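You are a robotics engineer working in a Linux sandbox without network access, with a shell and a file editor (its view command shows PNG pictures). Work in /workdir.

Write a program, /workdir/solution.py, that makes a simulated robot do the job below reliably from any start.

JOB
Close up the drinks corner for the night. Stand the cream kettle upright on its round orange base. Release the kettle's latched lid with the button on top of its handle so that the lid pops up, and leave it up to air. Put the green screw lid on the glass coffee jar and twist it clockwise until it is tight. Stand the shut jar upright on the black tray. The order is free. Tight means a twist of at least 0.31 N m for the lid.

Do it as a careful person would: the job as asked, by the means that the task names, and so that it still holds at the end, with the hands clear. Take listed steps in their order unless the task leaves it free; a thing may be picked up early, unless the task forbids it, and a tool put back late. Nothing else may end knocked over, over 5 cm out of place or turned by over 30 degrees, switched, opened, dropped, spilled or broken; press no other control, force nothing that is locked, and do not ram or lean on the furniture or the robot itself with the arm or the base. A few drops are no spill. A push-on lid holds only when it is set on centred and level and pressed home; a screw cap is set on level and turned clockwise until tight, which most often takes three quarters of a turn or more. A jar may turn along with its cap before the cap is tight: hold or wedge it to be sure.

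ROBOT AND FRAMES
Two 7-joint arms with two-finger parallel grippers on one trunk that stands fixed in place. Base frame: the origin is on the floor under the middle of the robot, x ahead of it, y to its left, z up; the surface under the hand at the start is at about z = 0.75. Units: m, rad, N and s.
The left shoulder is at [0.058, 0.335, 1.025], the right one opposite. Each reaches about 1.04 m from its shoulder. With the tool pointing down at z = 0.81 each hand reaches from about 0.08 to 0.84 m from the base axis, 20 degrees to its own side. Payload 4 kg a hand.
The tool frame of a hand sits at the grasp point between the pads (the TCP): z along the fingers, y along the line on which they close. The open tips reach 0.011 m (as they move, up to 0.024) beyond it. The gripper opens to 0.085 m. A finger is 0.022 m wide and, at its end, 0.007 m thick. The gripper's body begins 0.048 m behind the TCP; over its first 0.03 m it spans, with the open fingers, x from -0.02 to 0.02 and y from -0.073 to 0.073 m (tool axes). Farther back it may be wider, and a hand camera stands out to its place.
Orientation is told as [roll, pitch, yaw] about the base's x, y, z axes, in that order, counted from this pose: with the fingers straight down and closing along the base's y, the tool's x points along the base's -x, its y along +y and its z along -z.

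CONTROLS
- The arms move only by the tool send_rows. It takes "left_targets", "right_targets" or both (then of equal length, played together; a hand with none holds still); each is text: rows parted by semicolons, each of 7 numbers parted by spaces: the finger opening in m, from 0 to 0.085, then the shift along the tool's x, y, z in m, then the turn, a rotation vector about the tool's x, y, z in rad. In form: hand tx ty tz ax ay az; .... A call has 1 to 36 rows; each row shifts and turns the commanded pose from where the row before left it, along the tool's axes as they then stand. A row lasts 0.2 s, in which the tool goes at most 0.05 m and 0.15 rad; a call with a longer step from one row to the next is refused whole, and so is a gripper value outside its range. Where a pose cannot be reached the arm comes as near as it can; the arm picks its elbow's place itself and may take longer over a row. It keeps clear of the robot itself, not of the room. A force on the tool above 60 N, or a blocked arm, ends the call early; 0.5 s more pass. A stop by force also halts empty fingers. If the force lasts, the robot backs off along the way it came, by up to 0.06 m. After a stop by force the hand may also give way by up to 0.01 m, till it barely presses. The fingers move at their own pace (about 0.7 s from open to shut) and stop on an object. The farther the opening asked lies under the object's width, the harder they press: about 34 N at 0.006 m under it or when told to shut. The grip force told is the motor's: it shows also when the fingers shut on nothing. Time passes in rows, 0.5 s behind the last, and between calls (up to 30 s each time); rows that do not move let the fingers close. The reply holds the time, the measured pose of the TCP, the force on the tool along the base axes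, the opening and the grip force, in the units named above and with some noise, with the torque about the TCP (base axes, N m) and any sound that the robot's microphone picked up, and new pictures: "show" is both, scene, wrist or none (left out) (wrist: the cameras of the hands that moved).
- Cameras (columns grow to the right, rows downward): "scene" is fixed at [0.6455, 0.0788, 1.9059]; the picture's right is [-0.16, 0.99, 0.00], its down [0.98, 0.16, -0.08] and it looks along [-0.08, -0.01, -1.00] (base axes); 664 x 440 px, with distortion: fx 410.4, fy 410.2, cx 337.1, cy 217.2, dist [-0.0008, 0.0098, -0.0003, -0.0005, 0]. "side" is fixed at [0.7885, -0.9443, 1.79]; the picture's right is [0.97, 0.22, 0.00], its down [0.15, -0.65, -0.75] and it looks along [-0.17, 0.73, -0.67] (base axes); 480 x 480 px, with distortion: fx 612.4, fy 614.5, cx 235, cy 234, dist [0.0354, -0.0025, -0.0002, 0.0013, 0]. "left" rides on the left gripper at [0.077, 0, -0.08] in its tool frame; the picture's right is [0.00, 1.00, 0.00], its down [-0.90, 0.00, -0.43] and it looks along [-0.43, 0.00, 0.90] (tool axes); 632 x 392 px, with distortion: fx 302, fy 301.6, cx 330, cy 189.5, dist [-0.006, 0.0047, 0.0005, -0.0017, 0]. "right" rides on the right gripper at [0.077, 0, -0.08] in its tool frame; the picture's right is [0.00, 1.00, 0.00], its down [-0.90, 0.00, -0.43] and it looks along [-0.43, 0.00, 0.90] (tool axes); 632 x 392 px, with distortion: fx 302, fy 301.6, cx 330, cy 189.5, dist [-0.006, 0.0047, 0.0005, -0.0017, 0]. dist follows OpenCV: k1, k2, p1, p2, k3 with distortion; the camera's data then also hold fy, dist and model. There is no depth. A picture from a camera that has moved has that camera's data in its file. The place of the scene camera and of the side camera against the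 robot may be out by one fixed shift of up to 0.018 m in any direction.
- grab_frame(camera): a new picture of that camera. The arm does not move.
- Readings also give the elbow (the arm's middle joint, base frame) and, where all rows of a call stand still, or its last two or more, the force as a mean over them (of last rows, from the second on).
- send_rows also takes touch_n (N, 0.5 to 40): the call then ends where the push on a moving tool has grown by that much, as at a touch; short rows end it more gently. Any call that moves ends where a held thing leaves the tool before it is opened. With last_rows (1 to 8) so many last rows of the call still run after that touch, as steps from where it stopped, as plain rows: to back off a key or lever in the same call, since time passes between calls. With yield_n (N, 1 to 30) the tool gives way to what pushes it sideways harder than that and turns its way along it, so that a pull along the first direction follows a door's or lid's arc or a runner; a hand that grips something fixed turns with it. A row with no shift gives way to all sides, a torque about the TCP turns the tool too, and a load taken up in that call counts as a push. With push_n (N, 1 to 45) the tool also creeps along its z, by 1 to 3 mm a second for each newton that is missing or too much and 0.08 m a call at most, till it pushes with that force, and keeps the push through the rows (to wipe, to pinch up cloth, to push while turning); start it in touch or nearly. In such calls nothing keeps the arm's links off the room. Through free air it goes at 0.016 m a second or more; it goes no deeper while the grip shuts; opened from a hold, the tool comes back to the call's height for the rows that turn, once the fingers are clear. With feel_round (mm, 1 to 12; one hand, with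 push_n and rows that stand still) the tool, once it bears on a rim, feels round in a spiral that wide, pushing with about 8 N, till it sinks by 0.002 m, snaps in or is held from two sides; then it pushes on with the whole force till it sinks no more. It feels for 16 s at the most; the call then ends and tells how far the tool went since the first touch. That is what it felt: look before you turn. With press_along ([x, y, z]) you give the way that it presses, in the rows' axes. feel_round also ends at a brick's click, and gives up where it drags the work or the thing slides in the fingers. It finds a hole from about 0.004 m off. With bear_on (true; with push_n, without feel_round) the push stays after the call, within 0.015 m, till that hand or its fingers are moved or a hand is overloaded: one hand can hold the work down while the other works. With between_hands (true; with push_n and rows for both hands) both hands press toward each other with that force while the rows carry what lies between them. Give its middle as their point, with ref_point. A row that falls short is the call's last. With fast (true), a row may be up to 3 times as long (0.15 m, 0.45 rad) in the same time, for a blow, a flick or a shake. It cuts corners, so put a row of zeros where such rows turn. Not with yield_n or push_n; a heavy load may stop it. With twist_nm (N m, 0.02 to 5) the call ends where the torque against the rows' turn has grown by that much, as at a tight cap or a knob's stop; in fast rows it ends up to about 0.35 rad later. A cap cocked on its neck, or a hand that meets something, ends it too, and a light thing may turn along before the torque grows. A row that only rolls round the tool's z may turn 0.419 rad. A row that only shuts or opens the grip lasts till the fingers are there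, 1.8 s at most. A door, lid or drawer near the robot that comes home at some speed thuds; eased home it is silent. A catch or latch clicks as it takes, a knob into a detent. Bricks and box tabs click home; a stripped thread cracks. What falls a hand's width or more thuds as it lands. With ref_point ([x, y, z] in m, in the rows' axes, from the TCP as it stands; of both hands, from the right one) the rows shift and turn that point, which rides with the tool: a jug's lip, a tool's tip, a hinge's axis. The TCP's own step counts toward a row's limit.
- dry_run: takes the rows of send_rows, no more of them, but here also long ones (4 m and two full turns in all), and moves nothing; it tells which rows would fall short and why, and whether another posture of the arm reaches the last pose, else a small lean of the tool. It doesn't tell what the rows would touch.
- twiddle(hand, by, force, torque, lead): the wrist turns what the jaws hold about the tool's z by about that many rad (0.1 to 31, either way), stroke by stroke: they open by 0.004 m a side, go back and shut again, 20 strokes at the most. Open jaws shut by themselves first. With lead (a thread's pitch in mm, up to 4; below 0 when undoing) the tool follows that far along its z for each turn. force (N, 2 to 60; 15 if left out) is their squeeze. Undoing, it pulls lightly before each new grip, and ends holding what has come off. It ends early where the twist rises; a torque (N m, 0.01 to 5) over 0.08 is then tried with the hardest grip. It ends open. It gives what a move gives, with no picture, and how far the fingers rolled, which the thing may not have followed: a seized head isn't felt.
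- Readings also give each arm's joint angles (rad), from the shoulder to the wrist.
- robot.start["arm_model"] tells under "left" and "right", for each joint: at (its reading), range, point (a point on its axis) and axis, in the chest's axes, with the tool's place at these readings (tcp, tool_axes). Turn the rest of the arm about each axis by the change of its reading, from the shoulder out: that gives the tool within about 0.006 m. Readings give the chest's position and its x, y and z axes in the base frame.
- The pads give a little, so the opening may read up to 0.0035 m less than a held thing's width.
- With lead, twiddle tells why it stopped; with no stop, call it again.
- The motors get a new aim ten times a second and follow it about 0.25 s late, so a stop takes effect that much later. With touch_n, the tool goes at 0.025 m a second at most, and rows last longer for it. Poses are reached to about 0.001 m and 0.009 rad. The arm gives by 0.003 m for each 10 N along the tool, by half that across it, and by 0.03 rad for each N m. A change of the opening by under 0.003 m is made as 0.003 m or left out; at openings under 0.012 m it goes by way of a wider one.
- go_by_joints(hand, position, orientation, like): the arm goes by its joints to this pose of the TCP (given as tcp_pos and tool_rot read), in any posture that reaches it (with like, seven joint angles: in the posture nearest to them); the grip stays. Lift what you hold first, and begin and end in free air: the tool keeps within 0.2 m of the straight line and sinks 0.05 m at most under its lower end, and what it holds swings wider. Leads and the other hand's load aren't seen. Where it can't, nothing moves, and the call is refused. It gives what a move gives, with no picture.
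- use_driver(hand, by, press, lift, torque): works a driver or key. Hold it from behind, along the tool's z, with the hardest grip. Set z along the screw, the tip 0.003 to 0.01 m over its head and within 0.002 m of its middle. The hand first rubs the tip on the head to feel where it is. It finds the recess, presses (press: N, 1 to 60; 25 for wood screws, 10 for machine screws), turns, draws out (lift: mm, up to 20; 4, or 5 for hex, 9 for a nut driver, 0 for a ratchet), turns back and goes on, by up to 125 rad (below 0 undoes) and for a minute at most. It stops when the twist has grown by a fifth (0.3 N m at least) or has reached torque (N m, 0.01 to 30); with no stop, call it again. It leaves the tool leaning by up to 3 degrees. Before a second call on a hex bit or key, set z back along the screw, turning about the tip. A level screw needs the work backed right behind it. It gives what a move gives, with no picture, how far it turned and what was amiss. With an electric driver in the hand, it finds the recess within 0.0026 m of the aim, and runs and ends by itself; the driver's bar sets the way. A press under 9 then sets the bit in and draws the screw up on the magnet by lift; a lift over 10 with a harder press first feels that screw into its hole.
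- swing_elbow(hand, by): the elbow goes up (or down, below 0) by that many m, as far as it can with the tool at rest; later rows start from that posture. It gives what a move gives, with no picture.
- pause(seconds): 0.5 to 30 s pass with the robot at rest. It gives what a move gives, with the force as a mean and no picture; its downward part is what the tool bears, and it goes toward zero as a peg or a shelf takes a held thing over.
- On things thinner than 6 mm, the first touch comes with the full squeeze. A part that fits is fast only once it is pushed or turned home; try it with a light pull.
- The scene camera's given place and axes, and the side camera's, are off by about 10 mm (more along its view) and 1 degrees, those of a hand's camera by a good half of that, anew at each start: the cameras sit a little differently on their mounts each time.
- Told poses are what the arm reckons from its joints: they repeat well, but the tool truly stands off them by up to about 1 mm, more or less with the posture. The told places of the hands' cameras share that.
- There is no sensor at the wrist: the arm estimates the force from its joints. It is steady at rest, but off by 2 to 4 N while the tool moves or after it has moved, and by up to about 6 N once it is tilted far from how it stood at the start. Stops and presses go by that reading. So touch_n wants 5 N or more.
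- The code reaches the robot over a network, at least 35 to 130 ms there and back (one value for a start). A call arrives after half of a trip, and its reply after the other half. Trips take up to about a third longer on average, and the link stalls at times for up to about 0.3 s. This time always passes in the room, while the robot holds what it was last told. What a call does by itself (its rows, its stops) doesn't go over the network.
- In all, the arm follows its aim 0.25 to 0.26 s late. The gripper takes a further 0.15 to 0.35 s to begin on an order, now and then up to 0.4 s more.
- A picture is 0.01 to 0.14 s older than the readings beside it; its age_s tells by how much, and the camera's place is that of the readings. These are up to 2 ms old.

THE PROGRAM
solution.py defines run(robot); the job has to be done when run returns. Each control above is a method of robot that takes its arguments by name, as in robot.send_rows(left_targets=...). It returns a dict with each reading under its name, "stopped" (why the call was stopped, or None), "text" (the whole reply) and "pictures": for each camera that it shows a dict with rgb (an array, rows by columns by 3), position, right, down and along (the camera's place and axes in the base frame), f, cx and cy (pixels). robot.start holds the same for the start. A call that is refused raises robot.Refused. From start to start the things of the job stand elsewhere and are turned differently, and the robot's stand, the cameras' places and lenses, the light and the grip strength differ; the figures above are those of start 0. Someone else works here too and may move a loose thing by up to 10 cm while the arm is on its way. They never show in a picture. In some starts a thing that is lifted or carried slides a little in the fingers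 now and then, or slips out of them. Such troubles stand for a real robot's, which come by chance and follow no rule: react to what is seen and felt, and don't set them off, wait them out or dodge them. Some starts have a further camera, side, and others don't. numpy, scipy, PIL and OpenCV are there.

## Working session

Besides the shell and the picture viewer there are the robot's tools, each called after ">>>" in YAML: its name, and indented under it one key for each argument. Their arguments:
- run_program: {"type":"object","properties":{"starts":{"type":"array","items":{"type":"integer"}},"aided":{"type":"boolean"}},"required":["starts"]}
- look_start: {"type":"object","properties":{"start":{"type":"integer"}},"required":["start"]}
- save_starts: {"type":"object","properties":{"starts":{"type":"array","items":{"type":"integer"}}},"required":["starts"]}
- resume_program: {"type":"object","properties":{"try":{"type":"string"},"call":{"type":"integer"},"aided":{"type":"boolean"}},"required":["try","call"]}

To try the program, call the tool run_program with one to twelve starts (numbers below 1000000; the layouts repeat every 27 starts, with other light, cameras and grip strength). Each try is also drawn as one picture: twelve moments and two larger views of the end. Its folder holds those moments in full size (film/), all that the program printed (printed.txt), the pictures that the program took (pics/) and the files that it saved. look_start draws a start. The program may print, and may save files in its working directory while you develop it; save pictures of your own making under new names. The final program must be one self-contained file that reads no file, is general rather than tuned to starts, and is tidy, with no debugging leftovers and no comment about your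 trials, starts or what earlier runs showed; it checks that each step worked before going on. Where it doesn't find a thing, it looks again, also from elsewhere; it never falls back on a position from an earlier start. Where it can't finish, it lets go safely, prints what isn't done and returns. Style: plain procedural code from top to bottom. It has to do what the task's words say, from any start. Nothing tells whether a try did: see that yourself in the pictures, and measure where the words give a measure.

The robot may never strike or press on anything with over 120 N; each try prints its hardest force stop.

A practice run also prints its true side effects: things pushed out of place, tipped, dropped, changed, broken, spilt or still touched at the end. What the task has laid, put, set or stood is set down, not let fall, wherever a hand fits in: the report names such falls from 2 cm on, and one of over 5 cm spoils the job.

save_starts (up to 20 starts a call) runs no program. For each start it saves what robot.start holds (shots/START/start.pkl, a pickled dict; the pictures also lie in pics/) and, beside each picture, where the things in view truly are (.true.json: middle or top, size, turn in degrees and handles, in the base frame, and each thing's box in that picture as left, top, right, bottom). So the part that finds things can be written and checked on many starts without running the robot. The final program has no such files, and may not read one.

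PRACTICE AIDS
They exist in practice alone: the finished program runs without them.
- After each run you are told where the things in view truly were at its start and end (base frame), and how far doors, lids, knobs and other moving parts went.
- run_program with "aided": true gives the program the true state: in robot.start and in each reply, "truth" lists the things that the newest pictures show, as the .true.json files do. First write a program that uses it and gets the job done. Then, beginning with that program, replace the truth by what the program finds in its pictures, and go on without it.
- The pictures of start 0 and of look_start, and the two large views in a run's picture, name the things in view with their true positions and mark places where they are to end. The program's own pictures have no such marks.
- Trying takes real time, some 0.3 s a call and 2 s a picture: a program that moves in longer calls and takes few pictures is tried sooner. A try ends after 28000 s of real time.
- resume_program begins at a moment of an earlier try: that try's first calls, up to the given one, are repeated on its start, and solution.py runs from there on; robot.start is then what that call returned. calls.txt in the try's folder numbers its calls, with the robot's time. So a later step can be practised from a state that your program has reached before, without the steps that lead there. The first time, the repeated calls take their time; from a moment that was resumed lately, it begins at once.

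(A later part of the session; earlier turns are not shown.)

```bash
cd /workdir; ls; ls dev dev/src; cat dev/mk.sh; wc -l dev/src/*.py solution.py
```

```text
dev
mont.py
pics
runs
shots
solution.py
start0
summ.py
tmp
dev:
e1.py
e10.py
e11.py
e12.py
e13.py
e14.py
e2.py
e3.py
e4.py
e5.py
e6.py
e7.py
e8.py
e9.py
ed.py
fake.py
grav.py
grav2.py
grav3.py
grav4.py
kin.py
kin2.py
lay.py
lg.py
lib0.py
lib1.py
mk.sh
sh.py
show.py
showlog.py
src
t1.py
t2.py
tops.py
vis.py
vt.py

dev/src:
a_head.py
b_arm.py
c_move.py
d1_match.py
d2_look.py
e_jar.py
f_kettle.py
g_run.py
z_exp.py
z_log.py
z_truth.py
#!/bin/bash
# usage: mk.sh [extra files in dev/src]
cd /workdir/dev/src; cat [a-g]*_*.py "$@" > /workdir/solution.py
    98 dev/src/a_head.py
   149 dev/src/b_arm.py
   134 dev/src/c_move.py
   152 dev/src/d1_match.py
   179 dev/src/d2_look.py
   202 dev/src/e_jar.py
   266 dev/src/f_kettle.py
    75 dev/src/g_run.py
    17 dev/src/z_exp.py
    53 dev/src/z_log.py
    74 dev/src/z_truth.py
  1255 solution.py
  2654 total
```

```bash
cd /workdir; cat dev/src/a_head.py dev/src/b_arm.py dev/src/c_move.py
```

```text
"""Close up the drinks corner: screw the coffee jar shut and stand it on the tray,
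then stand the kettle on its base and pop its lid.

A thing's place is [x, y, z of its foot, azimuth]; a pose of a hand is (position, axes).
"""
from contextlib import suppress
from types import SimpleNamespace

import cv2
import numpy as np
from scipy.ndimage import maximum_filter
from scipy.optimize import least_squares
from scipy.spatial.transform import Rotation

TABLE = 0.75
CLUTTER = 0.08                      # height of the small things that stand about

LID_RADIUS, LID_HEIGHT = 0.0265, 0.026
JAR_RADIUS, JAR_HEIGHT, SHUT_HEIGHT = 0.032, 0.108, 0.112
TRAY_HALF, TRAY_FLOOR, TRAY_RIM = np.array([0.161, 0.112]), 0.005, 0.021
BASE_RADIUS, BASE_HEIGHT, PLUG_HEIGHT = 0.069, 0.016, 0.010
KETTLE_RADIUS, KETTLE_HEIGHT, KETTLE_WEIGHT = 0.062, 0.147, 14.0
BAR, BAR_THICK = 0.0955, 0.0143     # the handle's upright bar: from the kettle's axis, thickness
BUTTON, BUTTON_HEIGHT = 0.075, 0.150
WIDTHS = {"lid": (0.047, 0.058), "jar": (0.055, 0.072), "kettle": (0.028, 0.042)}     # of the fingers on it

TIGHT = 0.65                        # N m put on the lid, well over the 0.31 asked
SHOULDER_LIMIT = 34.3               # N m that the shoulder still lifts, as shoulder_torque reckons
OPEN, PAD_WIDTH = 0.085, 0.022
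CAMERA = np.array([0.077, 0.0, -0.08])
FINGERS_ROW = 225                   # below this row the fingers show in a hand camera's picture
UP = np.array([0.0, 0.0, 1.0])
DOWN = np.diag([-1.0, 1.0, -1.0])
REST = {"left": np.array([0.3, 0.3, 0, 1.2, 0, 1.4, 0]), "right": np.array([-0.4, 0.3, 0, 1.4, 0, 1.3, 0])}
JOINT_COST = np.array([0.3, 0.3, 0.25, 0.3, 0.15, 0.2, 0.1])
OTHER = {"left": "right", "right": "left"}

job = SimpleNamespace()


class Setback(Exception):
    """A step did not work and has to be begun afresh."""


# ---------------------------------------------------------------- geometry

def unit(v):
    return v / np.linalg.norm(v, axis=-1, keepdims=True)


def along(azimuth):
    return np.array([np.cos(azimuth), np.sin(azimuth), 0.0])


def wrap(angle):
    return (angle + np.pi) % (2 * np.pi) - np.pi


def spin(vector):
    return Rotation.from_rotvec(vector).as_matrix()


def turn_of(R):
    return Rotation.from_matrix(R).as_rotvec()


def apart(a, b):
    """Level distance between two places."""
    return float(np.hypot(a[0] - b[0], a[1] - b[1]))


def bearing(hand, place):
    shoulder = job.arms[hand].shoulder
    return np.arctan2(place[1] - shoulder[1], place[0] - shoulder[0])


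def aim(heading, tilt=0.0):
    """Tool axes: the fingers lean by tilt degrees from straight down toward heading, camera on top."""
    return spin(heading * UP) @ spin([0.0, -np.radians(tilt), 0.0]) @ DOWN @ spin(np.pi * UP)


def shifted(pose, back=0.0, rise=0.0):
    """The pose drawn back along the fingers and raised."""
    return pose[0] - back * pose[1][:, 2] + rise * UP, pose[1]


def between(a, b, step, turn):
    """Poses in even steps from a (left out) to b."""
    twist = turn_of(a[1].T @ b[1])
    n = int(np.ceil(max(np.linalg.norm(b[0] - a[0]) / step, np.linalg.norm(twist) / turn, 1)))
    return [(a[0] + (b[0] - a[0]) * i / n, a[1] @ spin(twist * i / n)) for i in range(1, n + 1)]


def through(*poses):
    """The poses with enough others between them to be followed joint by joint."""
    return [poses[0]] + [pose for a, b in zip(poses, poses[1:]) for pose in between(a, b, 0.05, 0.22)]


# ---------------------------------------------------------------- arm postures

def chain(arm, q):
    """TCP, tool axes, joint points and joint axes for each row of joint angles."""
    angle = (np.atleast_2d(q) - arm.at)[..., None, None]
    turns = np.eye(3) + np.sin(angle) * arm.cross + (1 - np.cos(angle)) * (arm.cross @ arm.cross)
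    R, shift, points, axes = np.tile(np.eye(3), (len(turns), 1, 1)), 0.0, [], []
    for i in range(7):
        points.append(R @ arm.point[i] + shift)
        axes.append(R @ arm.axis[i])
        R = R @ turns[:, i]
        shift = points[i] - R @ arm.point[i]
    return R @ arm.tcp + shift, R @ arm.tool, np.stack(points, 1), np.stack(axes, 1)


def model_arm(start, hand):
    told, chest, origin = start["arm_model"][hand], np.array(start["chest axes"]).T, start["chest position"]
    axis = unit(np.array(told["axis"]) @ chest.T)
    arm = SimpleNamespace(at=np.array(told["at"]), range=np.array(told["range"]), axis=axis,
                          cross=np.cross(np.eye(3), axis[:, None]), point=told["point"] @ chest.T + origin,
                          tcp=chest @ told["tcp"] + origin, tool=chest @ np.array(told["tool_axes"]).T)
    tcp, arm.upright, points, axes = (v[0] for v in chain(arm, np.zeros(7)))
    arm.sign, arm.side = np.sign(axes.sum(1)), np.sign(points[0, 1])
    arm.shoulder = np.r_[points[0, :2], points[1, 2]]
    arm.lengths = np.diff([*points[[1, 3, 5], 2], tcp[2]])
    arm.room = abs(arm.shoulder[1]) + (0.135 if hand == "left" else 0.37)
    return arm


def zyz_angles(M, flip):
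    return np.stack([np.arctan2(flip * M[:, 1, 2], flip * M[:, 0, 2]), flip * np.arccos(M[:, 2, 2].clip(-1, 1)),
                     np.arctan2(flip * M[:, 2, 1], -flip * M[:, 2, 0])], 1)


def postures(arm, p, R, swivel, flip):
    """Joint angles for poses, with the elbow swung inward by swivel and the wrist bent either way."""
    upper, fore, hand = arm.lengths
    line = p - hand * R[:, :, 2] - arm.shoulder
    far = np.linalg.norm(line, axis=1, keepdims=True).clip(0.2, upper + fore - 0.002)
    line = unit(line)
    top = unit(UP - line * line[:, 2:])
    out = np.cos(swivel)[:, None] * top + arm.side * np.sin(swivel)[:, None] * np.cross(line, top)
    foot = (upper ** 2 - fore ** 2 + far ** 2) / (2 * far)
    u = unit(foot * line + np.sqrt(upper ** 2 - foot ** 2) * out)
    v = unit(far * line - upper * u)
    w = unit(np.cross(u, v))
    q = arm.sign * np.column_stack([zyz_angles(np.stack([np.cross(w, u), w, u], 2), 1), np.arccos((u * v).sum(1)),
                                    zyz_angles(np.stack([np.cross(w, v), w, v], 1) @ R @ arm.upright.T, flip)])
    for _ in range(4):
        tcp, axes, points, joint_axes = chain(arm, q)
        J = np.concatenate([np.cross(joint_axes, tcp[:, None] - points), joint_axes], 2)
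        miss = np.concatenate([p - tcp, 0.5 * np.cross(axes, R, axis=1).sum(2)], 1)
        q = q + (J @ np.linalg.solve(J.transpose(0, 2, 1) @ J + 1e-4 * np.eye(6), miss[..., None]))[..., 0]
    return wrap(q), np.abs(miss).max(1) < 0.001


def shoulder_torque(arm, q, load):
    """What the arm's own weight and the load ask of the joint that lifts the upper arm."""
    tcp, axes, points, joint_axes = chain(arm, q)
    shoulder, elbow, wrist = points[:, 1], points[:, 3], points[:, 5]
    moment = 48.8 * (elbow - shoulder) + 29.3 * (wrist - elbow) + 10.0 * (tcp - wrist)
    moment = moment + load.weight * (tcp + axes @ load.middle - shoulder)
    return np.abs((joint_axes[:, 1] * np.cross(moment, UP)).sum(1))


def balls(arm, q, opening, load=None):
    """Centres and radii of balls that cover the arm (the first eight), the hand and its load."""
    tcp, axes, points, _ = chain(arm, q)
    shoulder, elbow, wrist = points[:, 1], points[:, 3], points[:, 5]
    links = [a + t * (b - a) for a, b, ts in ((shoulder, elbow, (0.33, 0.67, 1)), (elbow, wrist, (0.33, 0.67, 1)),
                                              (wrist, tcp, (0.27, 0.52))) for t in ts]
    finger = [(0.004 + 0.5 * opening, 0.008, 0.014), (0.024 + 0.38 * opening, -0.035, 0.018),
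              (0.045 + 0.1 * opening, -0.068, 0.02)]
    hand = [(0, side * y, z, r) for y, z, r in finger for side in (1, -1)]
    hand += [(0, 0, -0.085, 0.035), (0.079, 0, -0.096, 0.027), (-0.04, 0, -0.1, 0.022)]
    hand = np.array(hand + ([(*load.middle, load.radius)] if load else []))
    centres = np.concatenate([np.stack(links, 1), tcp[:, None] + hand[:, :3] @ axes.transpose(0, 2, 1)], 1)
    return centres, np.r_[[0.052] * 6, 0.047, 0.042, hand[:, 3]]


def posts(past):
    """Upright cylinders (x, y, radius, top) round the robot's mast and the things seen, but for those past."""
    found = [(-0.1, 0.0, 0.13, 2.0)]
    for name, place in job.places.items():
        if name == "kettle" and name not in past:
            top = place[2] + KETTLE_HEIGHT
            found += [(*place[:2], KETTLE_RADIUS + 0.004, top + job.lid_room * 0.1),
                      (*(place[:3] + 0.085 * along(place[3]))[:2], 0.02, top)]
        if name == "jar" and name not in past:
            found.append((*place[:2], JAR_RADIUS, place[2] + SHUT_HEIGHT))
    return found


def clearance(hand, q, opening, load=None, past=(), other=None, at_work=True):
    """The least gap to the wall, the table's things and the other arm; at work the hand may come low."""
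    arm = job.arms[hand]
    centres, radii = balls(arm, q, opening, load)
    link = np.arange(len(radii)) < 6
    gap = np.minimum(arm.room - arm.side * centres[..., 1], centres[..., 0] + 0.12) - radii
    gap = np.minimum(gap, centres[..., 2] - radii - TABLE - np.where(link | (not at_work), CLUTTER - 0.02, -0.05))
    for x, y, radius, top in posts(past):
        aside = np.hypot(centres[..., 0] - x, centres[..., 1] - y) - radius
        gap = np.minimum(gap, np.hypot(aside.clip(0), (centres[..., 2] - top).clip(0)) - radii)
    others, their_radii = balls(job.arms[OTHER[hand]], joints(OTHER[hand]) if other is None else other,
                                job.now[OTHER[hand] + "_grip_width"])
    for theirs in others:
        gaps = np.linalg.norm(centres[:, :, None] - theirs, axis=3) - radii[:, None] - their_radii - 0.01
        if "jar" in past:
            gaps[:, 7:, 7:] = np.inf
        gap = np.minimum(gap, gaps.min(2))
    return gap.min(1)


def routes(hand, poses, opening=OPEN, load=None, past=(), other=None):
    """Ways through the poses as (strain, a row of joint angles for each pose), the easiest first."""
    arm = job.arms[hand]
    swivel, flip = (g.ravel() for g in np.meshgrid(np.radians(np.arange(-60, 111, 7.5)), (1, -1)))
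    p, R = (np.repeat(part, len(swivel), 0) for part in zip(*poses))
    q, reached = postures(arm, p, R, np.tile(swivel, len(poses)), np.tile(flip, len(poses)))
    slack = np.minimum(q - arm.range[:, 0], arm.range[:, 1] - q).min(1)
    gap = clearance(hand, q, opening, load, past, other)
    spare = SHOULDER_LIMIT - shoulder_torque(arm, q, load) if load else np.full(len(q), np.inf)
    strain = (4 * (0.5 - np.abs(q[:, 5])).clip(0) + 2 * (0.3 - np.abs(q[:, 1])).clip(0) + 2 * (0.5 - slack).clip(0)
              + 20 * (0.04 - gap).clip(0) + 0.4 * (2.5 - spare).clip(0) + 0.1 * np.tile(swivel, len(poses)) ** 2)
    bent = (q[:, 3] > 0.35) & (np.abs(q[:, 5]) > (0.35 if load and load.weight > 5 else 0.2))
    usable = reached & bent & (slack > 0.1) & (gap > 0) & (spare > 0)
    q, strain = q.reshape(len(poses), -1, 7), np.where(usable, strain, np.inf).reshape(len(poses), -1)
    total, onward = strain[-1], []
    for i in range(len(poses) - 2, -1, -1):
        step = np.abs(q[i][:, None] - q[i + 1]).max(2)
        ahead = np.where(step < 0.7, 3 * step ** 2, np.inf) + total
        onward.insert(0, ahead.argmin(1))
        total = strain[i] + ahead.min(1)
    found = []
    for first in np.argsort(total)[:np.isfinite(total).sum()]:
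        picks = [first]
        for choice in onward:
            picks.append(choice[picks[-1]])
        found.append((total[first] / len(poses), q[np.arange(len(poses)), picks]))
    return found


def easiest(hand, choices, **conditions):
    """Of choices (penalty, poses), the poses that strain the arm least; None if it can do none."""
    rated = [(penalty + found[0][0], i) for i, (penalty, poses) in enumerate(choices)
             if (found := routes(hand, poses, **conditions))]
    return choices[min(rated)[1]][1] if rated else None


# ---------------------------------------------------------------- moving

def pose_of(hand):
    turn = Rotation.from_euler("xyz", job.now[hand + "_tool_rot"]).as_matrix()
    return np.array(job.now[hand + "_tcp_pos"]), turn @ DOWN


def joints(hand):
    return np.array(job.now[hand + "_joint angles"])


def send(hand, rows, **guards):
    text = "; ".join(" ".join(f"{v:.5f}" for v in (job.opening[hand], *row)) for row in rows)
    job.now = job.robot.send_rows(**{hand + "_targets": text}, **guards)
    return bool(job.now["stopped"])


def slide(hand, goal, step=0.02, turn=0.1, **guards):
    """Move the tool straight to a pose; tell whether something stopped it."""
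    poses = [job.aimed[hand]] + between(job.aimed[hand], goal, step, turn)
    rows = [(*(a[1].T @ (b[0] - a[0])), *turn_of(a[1].T @ b[1])) for a, b in zip(poses, poses[1:])]
    stopped = any(send(hand, rows[i:i + 36], **guards) for i in range(0, len(rows), 36))
    job.aimed[hand] = pose_of(hand) if stopped or "push_n" in guards else goal
    return stopped


def reach(hand, goal, **how):
    """Slide to a pose where nothing should be in the way."""
    if slide(hand, goal, **how):
        raise Setback(f"the {hand} hand met something on its way")


def grip(hand, opening):
    """Set the fingers, wait till they rest and return their width."""
    job.opening[hand], width = opening, np.inf
    for rows in (6, 1, 1, 1):
        send(hand, np.zeros((rows, 6)))
        before, width = width, job.now[hand + "_grip_width"]
        if abs(width - before) < 0.0007 or abs(width - opening) < 0.001:
            break
    return width


def by_joints(hand, q, pose=None):
    if pose is None:
        pose = tuple(v[0] for v in chain(job.arms[hand], q)[:2])
    if job.holds[hand]:
        job.holds[hand].trail.append((joints(hand), job.aimed[hand]))
    angles = Rotation.from_matrix(pose[1] @ DOWN).as_euler("xyz")
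    try:
        job.now = job.robot.go_by_joints(hand=hand, position=pose[0].tolist(), orientation=angles.tolist(), like=q.tolist())
    except job.robot.Refused:
        if np.abs(q - joints(hand)).max() > 0.7:
            raise
        return reach(hand, pose)
    arrived = not job.now["stopped"] and np.linalg.norm(pose_of(hand)[0] - pose[0]) < 0.008
    job.aimed[hand] = pose if arrived else pose_of(hand)
    if not arrived:
        raise Setback(f"the {hand} arm did not get where it was sent")


def nearest_first(hand, found):
    return [way for _, way in sorted(found, key=lambda f: f[0] + np.linalg.norm(JOINT_COST * (f[1][0] - joints(hand))))]


def free_path(hand, goal):
    """Postures that lead to a goal through free air: straight, or else by way of one posture to the side."""
    arm, here, opening = job.arms[hand], joints(hand), job.opening[hand]
    least = min(0.01, clearance(hand, np.array([here, goal]), opening, at_work=False).min() - 0.003)
    scatter = job.random.normal(size=(400, 7)) * np.linspace(0, 0.8, 400)[:, None]
    for vias in np.split(((here + goal) / 2 + scatter).clip(arm.range[:, 0] + 0.15, arm.range[:, 1] - 0.15), 20):
        fine = np.concatenate([np.linspace(here, vias, 20), np.linspace(vias, goal, 20)])
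        free = clearance(hand, fine.reshape(-1, 7), opening, at_work=False).reshape(40, -1).min(0) > least
        for via in vias[free & (vias[:, 3] > 0.4) & (vias[:, 1] > 0.1)]:
            stops = [here, goal] if np.allclose(via, (here + goal) / 2) else [here, via, goal]
            return [q for a, b in zip(stops, stops[1:])
                    for q in np.linspace(a, b, int(np.abs(JOINT_COST * (b - a)).max() / 0.25) + 2)[1:]]
    return None


def travel(hand, pose, found):
    """Go through free air to the pose at which the routes found begin; return the route that was taken up."""
    for way in nearest_first(hand, found)[:6]:
        if path := free_path(hand, way[0]):
            with suppress(job.robot.Refused):
                for q in path[:-1]:
                    by_joints(hand, q)
                by_joints(hand, way[0], pose)
                return way
    raise Setback(f"the {hand} arm finds no free way")


def approach(hand, poses, **conditions):
    """Go to the first of the poses, in a posture from which the arm can go on through the rest; return that route."""
    return travel(hand, poses[0], routes(hand, poses, **conditions))


def go_on(hand, way, poses):
    for q, pose in zip(way, poses):
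        by_joints(hand, q, pose)


def rest(hand):
    travel(hand, None, [(0.0, [REST[hand]])] * 3)


def carry(hand, poses, then, **conditions):
    """Take a held thing from the first of the poses, where it is, through the others,
    the higher the more it has sunk in the fingers."""
    poses = poses[:1] * 3 + poses
    ways = [way for _, way in routes(hand, poses + then, **conditions) if np.abs(way[0] - joints(hand)).max() < 0.3]
    if not ways:
        raise Setback(f"the {hand} arm can't go on from its posture")
    for q, pose in zip(ways[0], poses):
        if pose is not poses[0] or np.abs(q - joints(hand)).max() > 0.2:
            by_joints(hand, q, shifted(pose, rise=sunk(hand)))


def lower(hand, most, lag=0.0025):
    """Lower a held thing in short steps till the hand stays behind its aim; tell whether it did."""
    for _ in range(int(most / 0.003)):
        reach(hand, shifted(job.aimed[hand], rise=-0.003))
        if pose_of(hand)[0][2] - job.aimed[hand][0][2] > lag:
            return True
    return False


def withdraw(hand, back=0.07):
    """Draw the empty hand back along its fingers and up into free air."""
    clear = shifted(job.aimed[hand], back)
    slide(hand, clear, step=0.015)
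    slide(hand, shifted(clear, rise=max(0.0, TABLE + 0.2 - clear[0][2])))
```

```bash
cd /workdir; cat dev/src/d1_match.py dev/src/d2_look.py
```

```text
# ---------------------------------------------------------------- finding things in pictures

# What marks an edge: weights on the logarithms of red, green and blue, which grow toward the inside,
# and the power of the slope's direction that counts: 2 where it may as well be the other way round.
GREEN, ORANGE, BROWN = (-12, 12, 0, 1), (25, -25, 0, 1), (20, -32, 0, 1)
DARK, LIGHT, ANY = (-5, -5, -5, 1), (5, 5, 5, 1), (20, 10, 40, 2)


def circles(profile, mark, count=36):
    """The outline of a round body, from radii and heights of its profile in mm: the one seen outermost counts."""
    normals = np.array([along(a) for a in np.arange(count) * 2 * np.pi / count])
    return np.array([radius * normals + height * UP for radius, height in profile]) / 1000, normals, mark


def edges(corners, heights, mark, count):
    """The outline along corners (x, y) in mm that go anticlockwise round a thing."""
    sides = [(np.r_[a, 0.0], np.r_[b, 0.0]) for a, b in zip(corners, corners[1:])]
    points = np.vstack([np.linspace(a, b, 2 * count + 1)[1::2] for a, b in sides])
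    normals = np.repeat([unit(np.cross(b - a, UP)) for a, b in sides], count, 0)
    return np.array([points + height * UP for height in heights]) / 1000, normals, mark


SHAPES = {
    "lid": [circles([(26, 1), (26, 24)], GREEN)],
    "jar": [circles([(31, 4), (31, 62)], DARK), circles([(21, 70)], ANY), circles([(22.5, 107)], LIGHT)],
    "jar aslant": [circles([(29, 3), (31, 55)], DARK), circles([(27, 38), (30, 55), (21, 70)], BROWN),
                   circles([(23, 107)], ANY)],
    "shut jar": [circles([(26, 87), (26, 110)], GREEN)],
    "tray": [edges([(161, 112), (-161, 112), (-161, -112), (161, -112), (161, 112)], (0, 20), DARK, 10)],
    "base": [circles([(69, 2), (69, 14)], ORANGE, 48), circles([(19, 16), (19, 25)], DARK, 16)],
    "rim": [circles([(52.3, 144)], ANY, 48), circles([(45, 145)], ANY, 48)]}
SHAPES["kettle"] = SHAPES["rim"] + [
    edges([(56, -12), (95, -10)], [144], ANY, 12), edges([(95, 10), (56, 12)], [144], ANY, 12),
    edges([(-52, 15), (-71, 9), (-71, -9), (-52, -15)], [144], ANY, 6),
    edges([(66.5, -6), (66.5, 6)], [148], ANY, 4), edges([(-28, -7), (28, -7)], [148], ANY, 8)]
ROUGH = {"jar": "jar aslant", "kettle": "rim"}      # what to go by in a wide search


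def view_of(shot, mount=np.zeros(6)):
    """A camera's picture without distortion, and where it was taken from, given the error of its mount."""
    focal, centre = np.array([shot["f"], shot.get("fy", shot["f"])]), np.array([shot["cx"], shot["cy"]])
    matrix = np.array([[focal[0], 0, centre[0]], [0, focal[1], centre[1]], [0, 0, 1]])
    rgb = cv2.undistort(np.float32(shot["rgb"]), matrix, np.array(shot.get("dist", np.zeros(5)), float))
    axes = np.array([shot["right"], shot["down"], shot["along"]])
    return SimpleNamespace(colours=np.log(cv2.GaussianBlur(rgb, (0, 0), 0.8) + 8), focal=focal, centre=centre, slopes={},
                           position=shot["position"] + mount[:3] @ axes, axes=spin(mount[3:]) @ axes)


def pixels(view, points):
    local = (points - view.position) @ view.axes.T
    return np.float32(local[..., :2] / local[..., 2:].clip(0.01) * view.focal + view.centre)


def sample(picture, spots):
    return cv2.remap(picture, spots, None, cv2.INTER_LINEAR, borderValue=(np.nan,) * 3)


def slopes(picture, mark):
    """For each pixel, the direction of the edge's mark as a vector that is the nearer to 1 long the clearer the edge."""
    level = picture @ np.float32(mark[:3])
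    slope = (cv2.Sobel(level, -1, 1, 0) + 1j * cv2.Sobel(level, -1, 0, 1)) / 8
    slope = (slope / np.sqrt(1 + np.abs(slope) ** 2)) ** mark[3]
    return np.dstack([slope.real, slope.imag])


def agreement(shape, views, places, step):
    """For each place, up to 1: how well the shape's outlines lie along edges in the views, give or take a step."""
    if len(places) > 4000:
        return np.concatenate([agreement(shape, views, half, step) for half in np.array_split(places, 2)])
    total, seen, turns = 0.0, 0.0, spin(-places[:, 3:] * UP)
    for view in views:
        pixel = np.median(np.linalg.norm(places[:, :3] + 0.07 * UP - view.position, axis=1)) / view.focal[0]
        blur = round(max(0.7, 0.4 * step / pixel), 1)
        for layers, normals, mark in shape:
            if (mark, blur) not in view.slopes:
                view.slopes[mark, blur] = cv2.GaussianBlur(slopes(view.colours, mark), (0, 0), blur)
            points, normals = places[:, None, None, :3] + layers @ turns[:, None], normals @ turns
            rays = points - view.position
            outermost = ((rays * normals[:, None]).sum(3) / np.abs(rays[..., 2])).argmax(1)
            points = np.take_along_axis(points, outermost[:, None, :, None], 1)[:, 0]
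            spots = pixels(view, points)
            inward = (pixels(view, points + 0.001 * np.cross(UP, normals)) - spots) @ [-1j, 1]
            found = sample(view.slopes[mark, blur], spots) @ [1, 1j]
            fits = (found * np.exp(-1j * mark[3] * np.angle(inward))).real
            total, seen = total + np.nansum(fits, 1), seen + np.isfinite(fits).sum(1)
    return total / np.maximum(seen, 0.8 * sum(len(part[1]) for part in shape))


def grid(middle, span, step):
    """Places round a middle, as far as the span in x, y, z and azimuth."""
    steps = [size * np.arange(-int(half / size), int(half / size) + 1) for half, size in zip(span, step * np.array([1, 1, 1, 10]))]
    return middle + np.stack(np.meshgrid(*steps), -1)


def fit(name, views, guess, span, step=0.004, tries=3):
    """The place near a guess where a shape agrees best with the views, and that agreement."""
    places = grid(guess, span, step).reshape(-1, 4)
    scores = agreement(SHAPES[name], views, places, step)
    found = []
    for _ in range(tries):
        place, fine = places[scores.argmax()], step
        scores[np.abs((places - place) / [1, 1, 1, 10]).max(1) < 2.5 * step] = -1
        while fine > 0.0003:
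            fine /= 2
            near = grid(place, np.sign(span) * 2.1 * fine * np.array([1, 1, 1, 10]), fine).reshape(-1, 4)
            rated = agreement(SHAPES[name], views, near, fine)
            place = near[rated.argmax()]
        found.append((place, rated.max()))
    return max(found, key=lambda candidate: candidate[1])


def search(name, views, guess, span):
    """Fit a thing that stands within a span of a guess, turned any way."""
    if name == "tray":
        return fit(name, views, guess, [span, span, 0, np.pi / 2], 0.012)
    rough, _ = fit(ROUGH.get(name, name), views, guess, [span, span, 0, 0])
    return fit(name, views, rough, [0.005, 0.005, 0, np.pi * (name == "kettle")])


def candidates(name, views):
    """Places all over the table where a thing may stand, the likeliest first."""
    step = 0.012 if name == "tray" else 0.005
    places = grid(np.r_[0.65, 0.05, TABLE, 0], [0.42, 0.5, 0, np.pi / 2 * (name == "tray")], step)
    total, count = np.zeros(places.shape[:-1]), 1
    for view in views:
        spots = pixels(view, places[..., :3] + 0.05 * UP)
        in_sight = ((spots > 20) & (spots < [view.colours.shape[1] - 20, FINGERS_ROW])).all(-1)
        scores = np.zeros(in_sight.shape)
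        if in_sight.any():
            scores[in_sight] = agreement(SHAPES[ROUGH.get(name, name)], [view], places[in_sight], step)
        total, count = total + maximum_filter(scores, (3, 3, 1, 1)), count + in_sight
    scores, places, found = (total / count).ravel(), places.reshape(-1, 4), []
    for _ in range(4):
        found.append(places[scores.argmax()])
        scores[np.linalg.norm((places - found[-1])[:, :2], axis=1) < 0.05] = -1
    return found


def mount_error(views, lids):
    """How the camera sits on its mount, from where it saw the one lid from several sides; and the misfit in pixels."""
    spots = np.array([pixels(view, lid[:3] + 0.02 * UP) for view, lid in zip(views, lids)])

    def misses(unknown):
        local = np.array([view.axes @ (np.r_[unknown[6:], TABLE + 0.02] - view.position) for view in views])
        local = (local - unknown[:3]) @ spin(unknown[3:6]).T
        return np.r_[np.ravel(local[:, :2] / local[:, 2:] * views[0].focal + views[0].centre - spots) / 0.5,
                     unknown[:6] / [0.003, 0.003, 0.005, 0.006, 0.006, 0.006]]

    best = least_squares(misses, np.r_[np.zeros(6), lids[0][:2]], x_scale=0.001)
    return best.x[:6], 0.5 * np.abs(best.fun[:-6]).max()


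# ---------------------------------------------------------------- looking

# Height of the spot to look at, distance, and angle of the line of sight from the fingers.
VIEWS = {"lid": (LID_HEIGHT, 0.26, 0.28), "jar": (JAR_HEIGHT, 0.26, 0.19), "tray": (0.0, 0.5, 0.28),
         "base": (BASE_HEIGHT, 0.3, 0.28), "kettle": (KETTLE_HEIGHT, 0.27, 0.28)}
# Spots and headings from which the views together cover the table within reach.
SURVEY = [(0.40, 0.15, 0.0), (0.50, -0.08, -1.3), (0.52, 0.22, -1.3), (0.55, 0.08, -0.3), (0.68, 0.18, 0.0), (0.88, 0.28, 0.0)]
CLEAR = 0.38                        # the agreement at which a thing counts as seen


def picture(hand="left"):
    job.view = view_of(job.robot.grab_frame(camera=hand)["pictures"][hand], job.mount * (hand == "left"))
    return job.view


def rings(middle, radii):
    """Points on level circles round a middle, and the logarithms of their colours in the latest picture."""
    points = middle + np.array([[radius * along(a) for a in np.arange(0, 6.25, 0.1)] for radius in radii])
    return points, sample(job.view.colours, pixels(job.view, points))


def shape_of(name):
    return "shut jar" if name == "jar" and job.capped else name


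def view_pose(spot, heading, tilt, distance, angle=0.28):
    """The pose from which the hand's camera sees a spot clear of the fingers."""
    R = aim(heading, tilt)
    return spot - R @ (CAMERA + distance * np.array([-np.sin(angle), 0, np.cos(angle)])), R


def go_to_look(pose):
    try:
        travel("left", pose, [route for route in routes("left", [pose], job.opening["left"]) if route[0] < 1.0])
    except Setback:
        return False
    return True


def look_at(spot, heading, distance, angle=0.28):
    """Bring the left camera over a spot, as nearly straight above it as the arm manages; tell whether it got there."""
    return any(go_to_look(view_pose(spot, heading + off, np.degrees(angle) + lean, distance, angle))
               for lean in (0, 12, 24, 36) for off in (0.0, 0.5, -0.5))


def survey():
    """Views of the whole table, each time from somewhat other places."""
    job.surveys += 1
    shifts = job.random.normal(size=(len(SURVEY), 3)) * [0.04, 0.04, 0.3] * (job.surveys > 1)
    return [picture() for x, y, heading in SURVEY + shifts if look_at(np.array([x, y, TABLE]), heading, 0.5)]


def guesses(name):
    """Where to look for a thing, and from how far round: where it was, and then wherever a new survey suggests."""
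    yield job.places[name], 0.0
    yield job.places[name], 0.9
    for place in candidates(shape_of(name), survey()):
        yield place, 0.0


def locate(name, heading=None):
    """Find a thing and measure its place from straight above."""
    shape, (height, distance, angle) = shape_of(name), VIEWS[name]
    for guess, off in guesses(name):
        for _ in range(3):
            if not look_at(guess[:3] + height * UP, off + (bearing("left", guess) / 2 if heading is None else heading), distance, angle):
                break
            views = [picture()]
            place, score = search(shape, views, guess, 0.12)
            if score < CLEAR and (near := search(shape, views, guess, 0.024))[1] >= CLEAR:
                place, score = near
            if score >= CLEAR:
                job.places[name] = place
            if apart(place, guess) < 0.025 and score >= CLEAR:
                return place
            if apart(place, guess) < 0.025 or score < CLEAR / 2:
                break
            guess = place
    raise Setback(f"the {name} is nowhere to be seen")


def confirm(name):
    """Make sure, from where the hand is, that a thing still stands where it was measured."""
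    known = job.places[name]
    place, score = fit(shape_of(name), [picture()], known, [0.025, 0.025, 0, 0.25 * (name == "kettle")])
    if score < CLEAR / 2 or apart(place, known) > 0.01 or abs(place[3] - known[3]) > 0.13:
        raise Setback(f"the {name} is no longer where it was")


def calibrate():
    """Look at the lid from all round to learn how the left camera sits on its mount."""
    locate("jar")
    for _ in range(3):
        job.mount = np.zeros(6)
        lid, views, lids = locate("lid"), [], []
        for heading, tilt, distance, angle in ((-70, 16, 0.27, 0.28), (-30, 8, 0.18, 0.4), (0, 10, 0.38, 0.1), (20, 40, 0.3, 0.28),
                                               (70, 8, 0.18, 0.4), (90, 11, 0.3, 0.19), (110, 16, 0.27, 0.28)):
            if go_to_look(view_pose(lid[:3] + LID_HEIGHT * UP, np.radians(heading), tilt, distance, angle)):
                view = picture()
                place, score = search("lid", [view], lid, 0.024)
                if score >= CLEAR:
                    views.append(view)
                    lids.append(place)
        if len(views) >= 4:
            job.mount, misfit = mount_error(views, lids)
            if misfit < 3:
                return
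    job.mount = np.zeros(6)


def take_stock():
    """Find all five things; one that is not found here is looked for again when its turn comes."""
    views = survey()
    if not views:
        raise Setback("the camera can't be brought over the table")
    for name in VIEWS:
        job.places[name], _ = search(name, views, candidates(name, views)[0], 0.016)


# ---------------------------------------------------------------- things in the hand

def hold(hand, name):
    """Note how a thing sits in the fingers that have just closed on it."""
    job.holds[hand] = SimpleNamespace(name=name, place=job.places[name], pose=pose_of(hand), trail=[], look=None, slid=np.zeros(3))


def borne(hand):
    """The place of the held thing, had it not slid in the fingers."""
    held, (p, R) = job.holds[hand], pose_of(hand)
    turn = R @ held.pose[1].T
    return np.r_[p + turn @ (held.place[:3] - held.pose[0]), held.place[3] + turn_of(turn)[2]]


def lost(hand):
    name = job.holds[hand].name
    job.places[name], job.holds[hand] = np.r_[borne(hand)[:2], TABLE, borne(hand)[3]], None
    return Setback(f"the {name} is not between the fingers")


def check_grip(hand):
    least, most = WIDTHS[job.holds[hand].name]
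    if not least < job.now[hand + "_grip_width"] < most:
        raise lost(hand)


def follow_lid(hand):
    """Measure the slide of the lid, or of the jar under it, against the first picture of it in this grip."""
    held, R, expected = job.holds[hand], pose_of(hand)[1], borne(hand)
    place, score = fit(shape_of(held.name), [picture(hand)], expected, [0.015, 0.015, 0.027, 0], 0.003)
    seen = R.T @ (place - expected)[:3]
    if score >= CLEAR / 2:
        held.look = seen if held.look is None else held.look
        held.slid = R @ (seen - held.look)


def follow_handle(hand):
    """Measure the kettle's slide from how the top of its handle has shifted since the picture before."""
    held, kettle, view = job.holds[hand], borne(hand), picture(hand)
    across = along(kettle[3] + np.pi / 2)
    face = kettle[:3] + held.slid + 0.011 * across * np.sign(across @ (view.position - kettle[:3]))
    radius, height = np.meshgrid(np.arange(40, 110, 0.5) / 1000, np.arange(160, 112, -0.5) / 1000)
    points = face + radius[..., None] * along(kettle[3]) + height[..., None] * UP
    patch = slopes(np.nan_to_num(sample(view.colours, pixels(view, points))), ANY)
    row = 10
    if held.look is not None:
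        match = cv2.matchTemplate(patch, held.look, cv2.TM_CCOEFF_NORMED)
        if match.max() < 0.25:
            raise lost(hand)
        row = match.max(1).argmax()
    held.slid, held.look = held.slid - 0.0005 * (row - 10) * UP, patch[row:row + 44, 8:-8]


def sunk(hand):
    """Check that the hand still has its thing, and return how far that has sunk in the fingers."""
    check_grip(hand)
    (follow_handle if job.holds[hand].name == "kettle" else follow_lid)(hand)
    return -job.holds[hand].slid[2]
```

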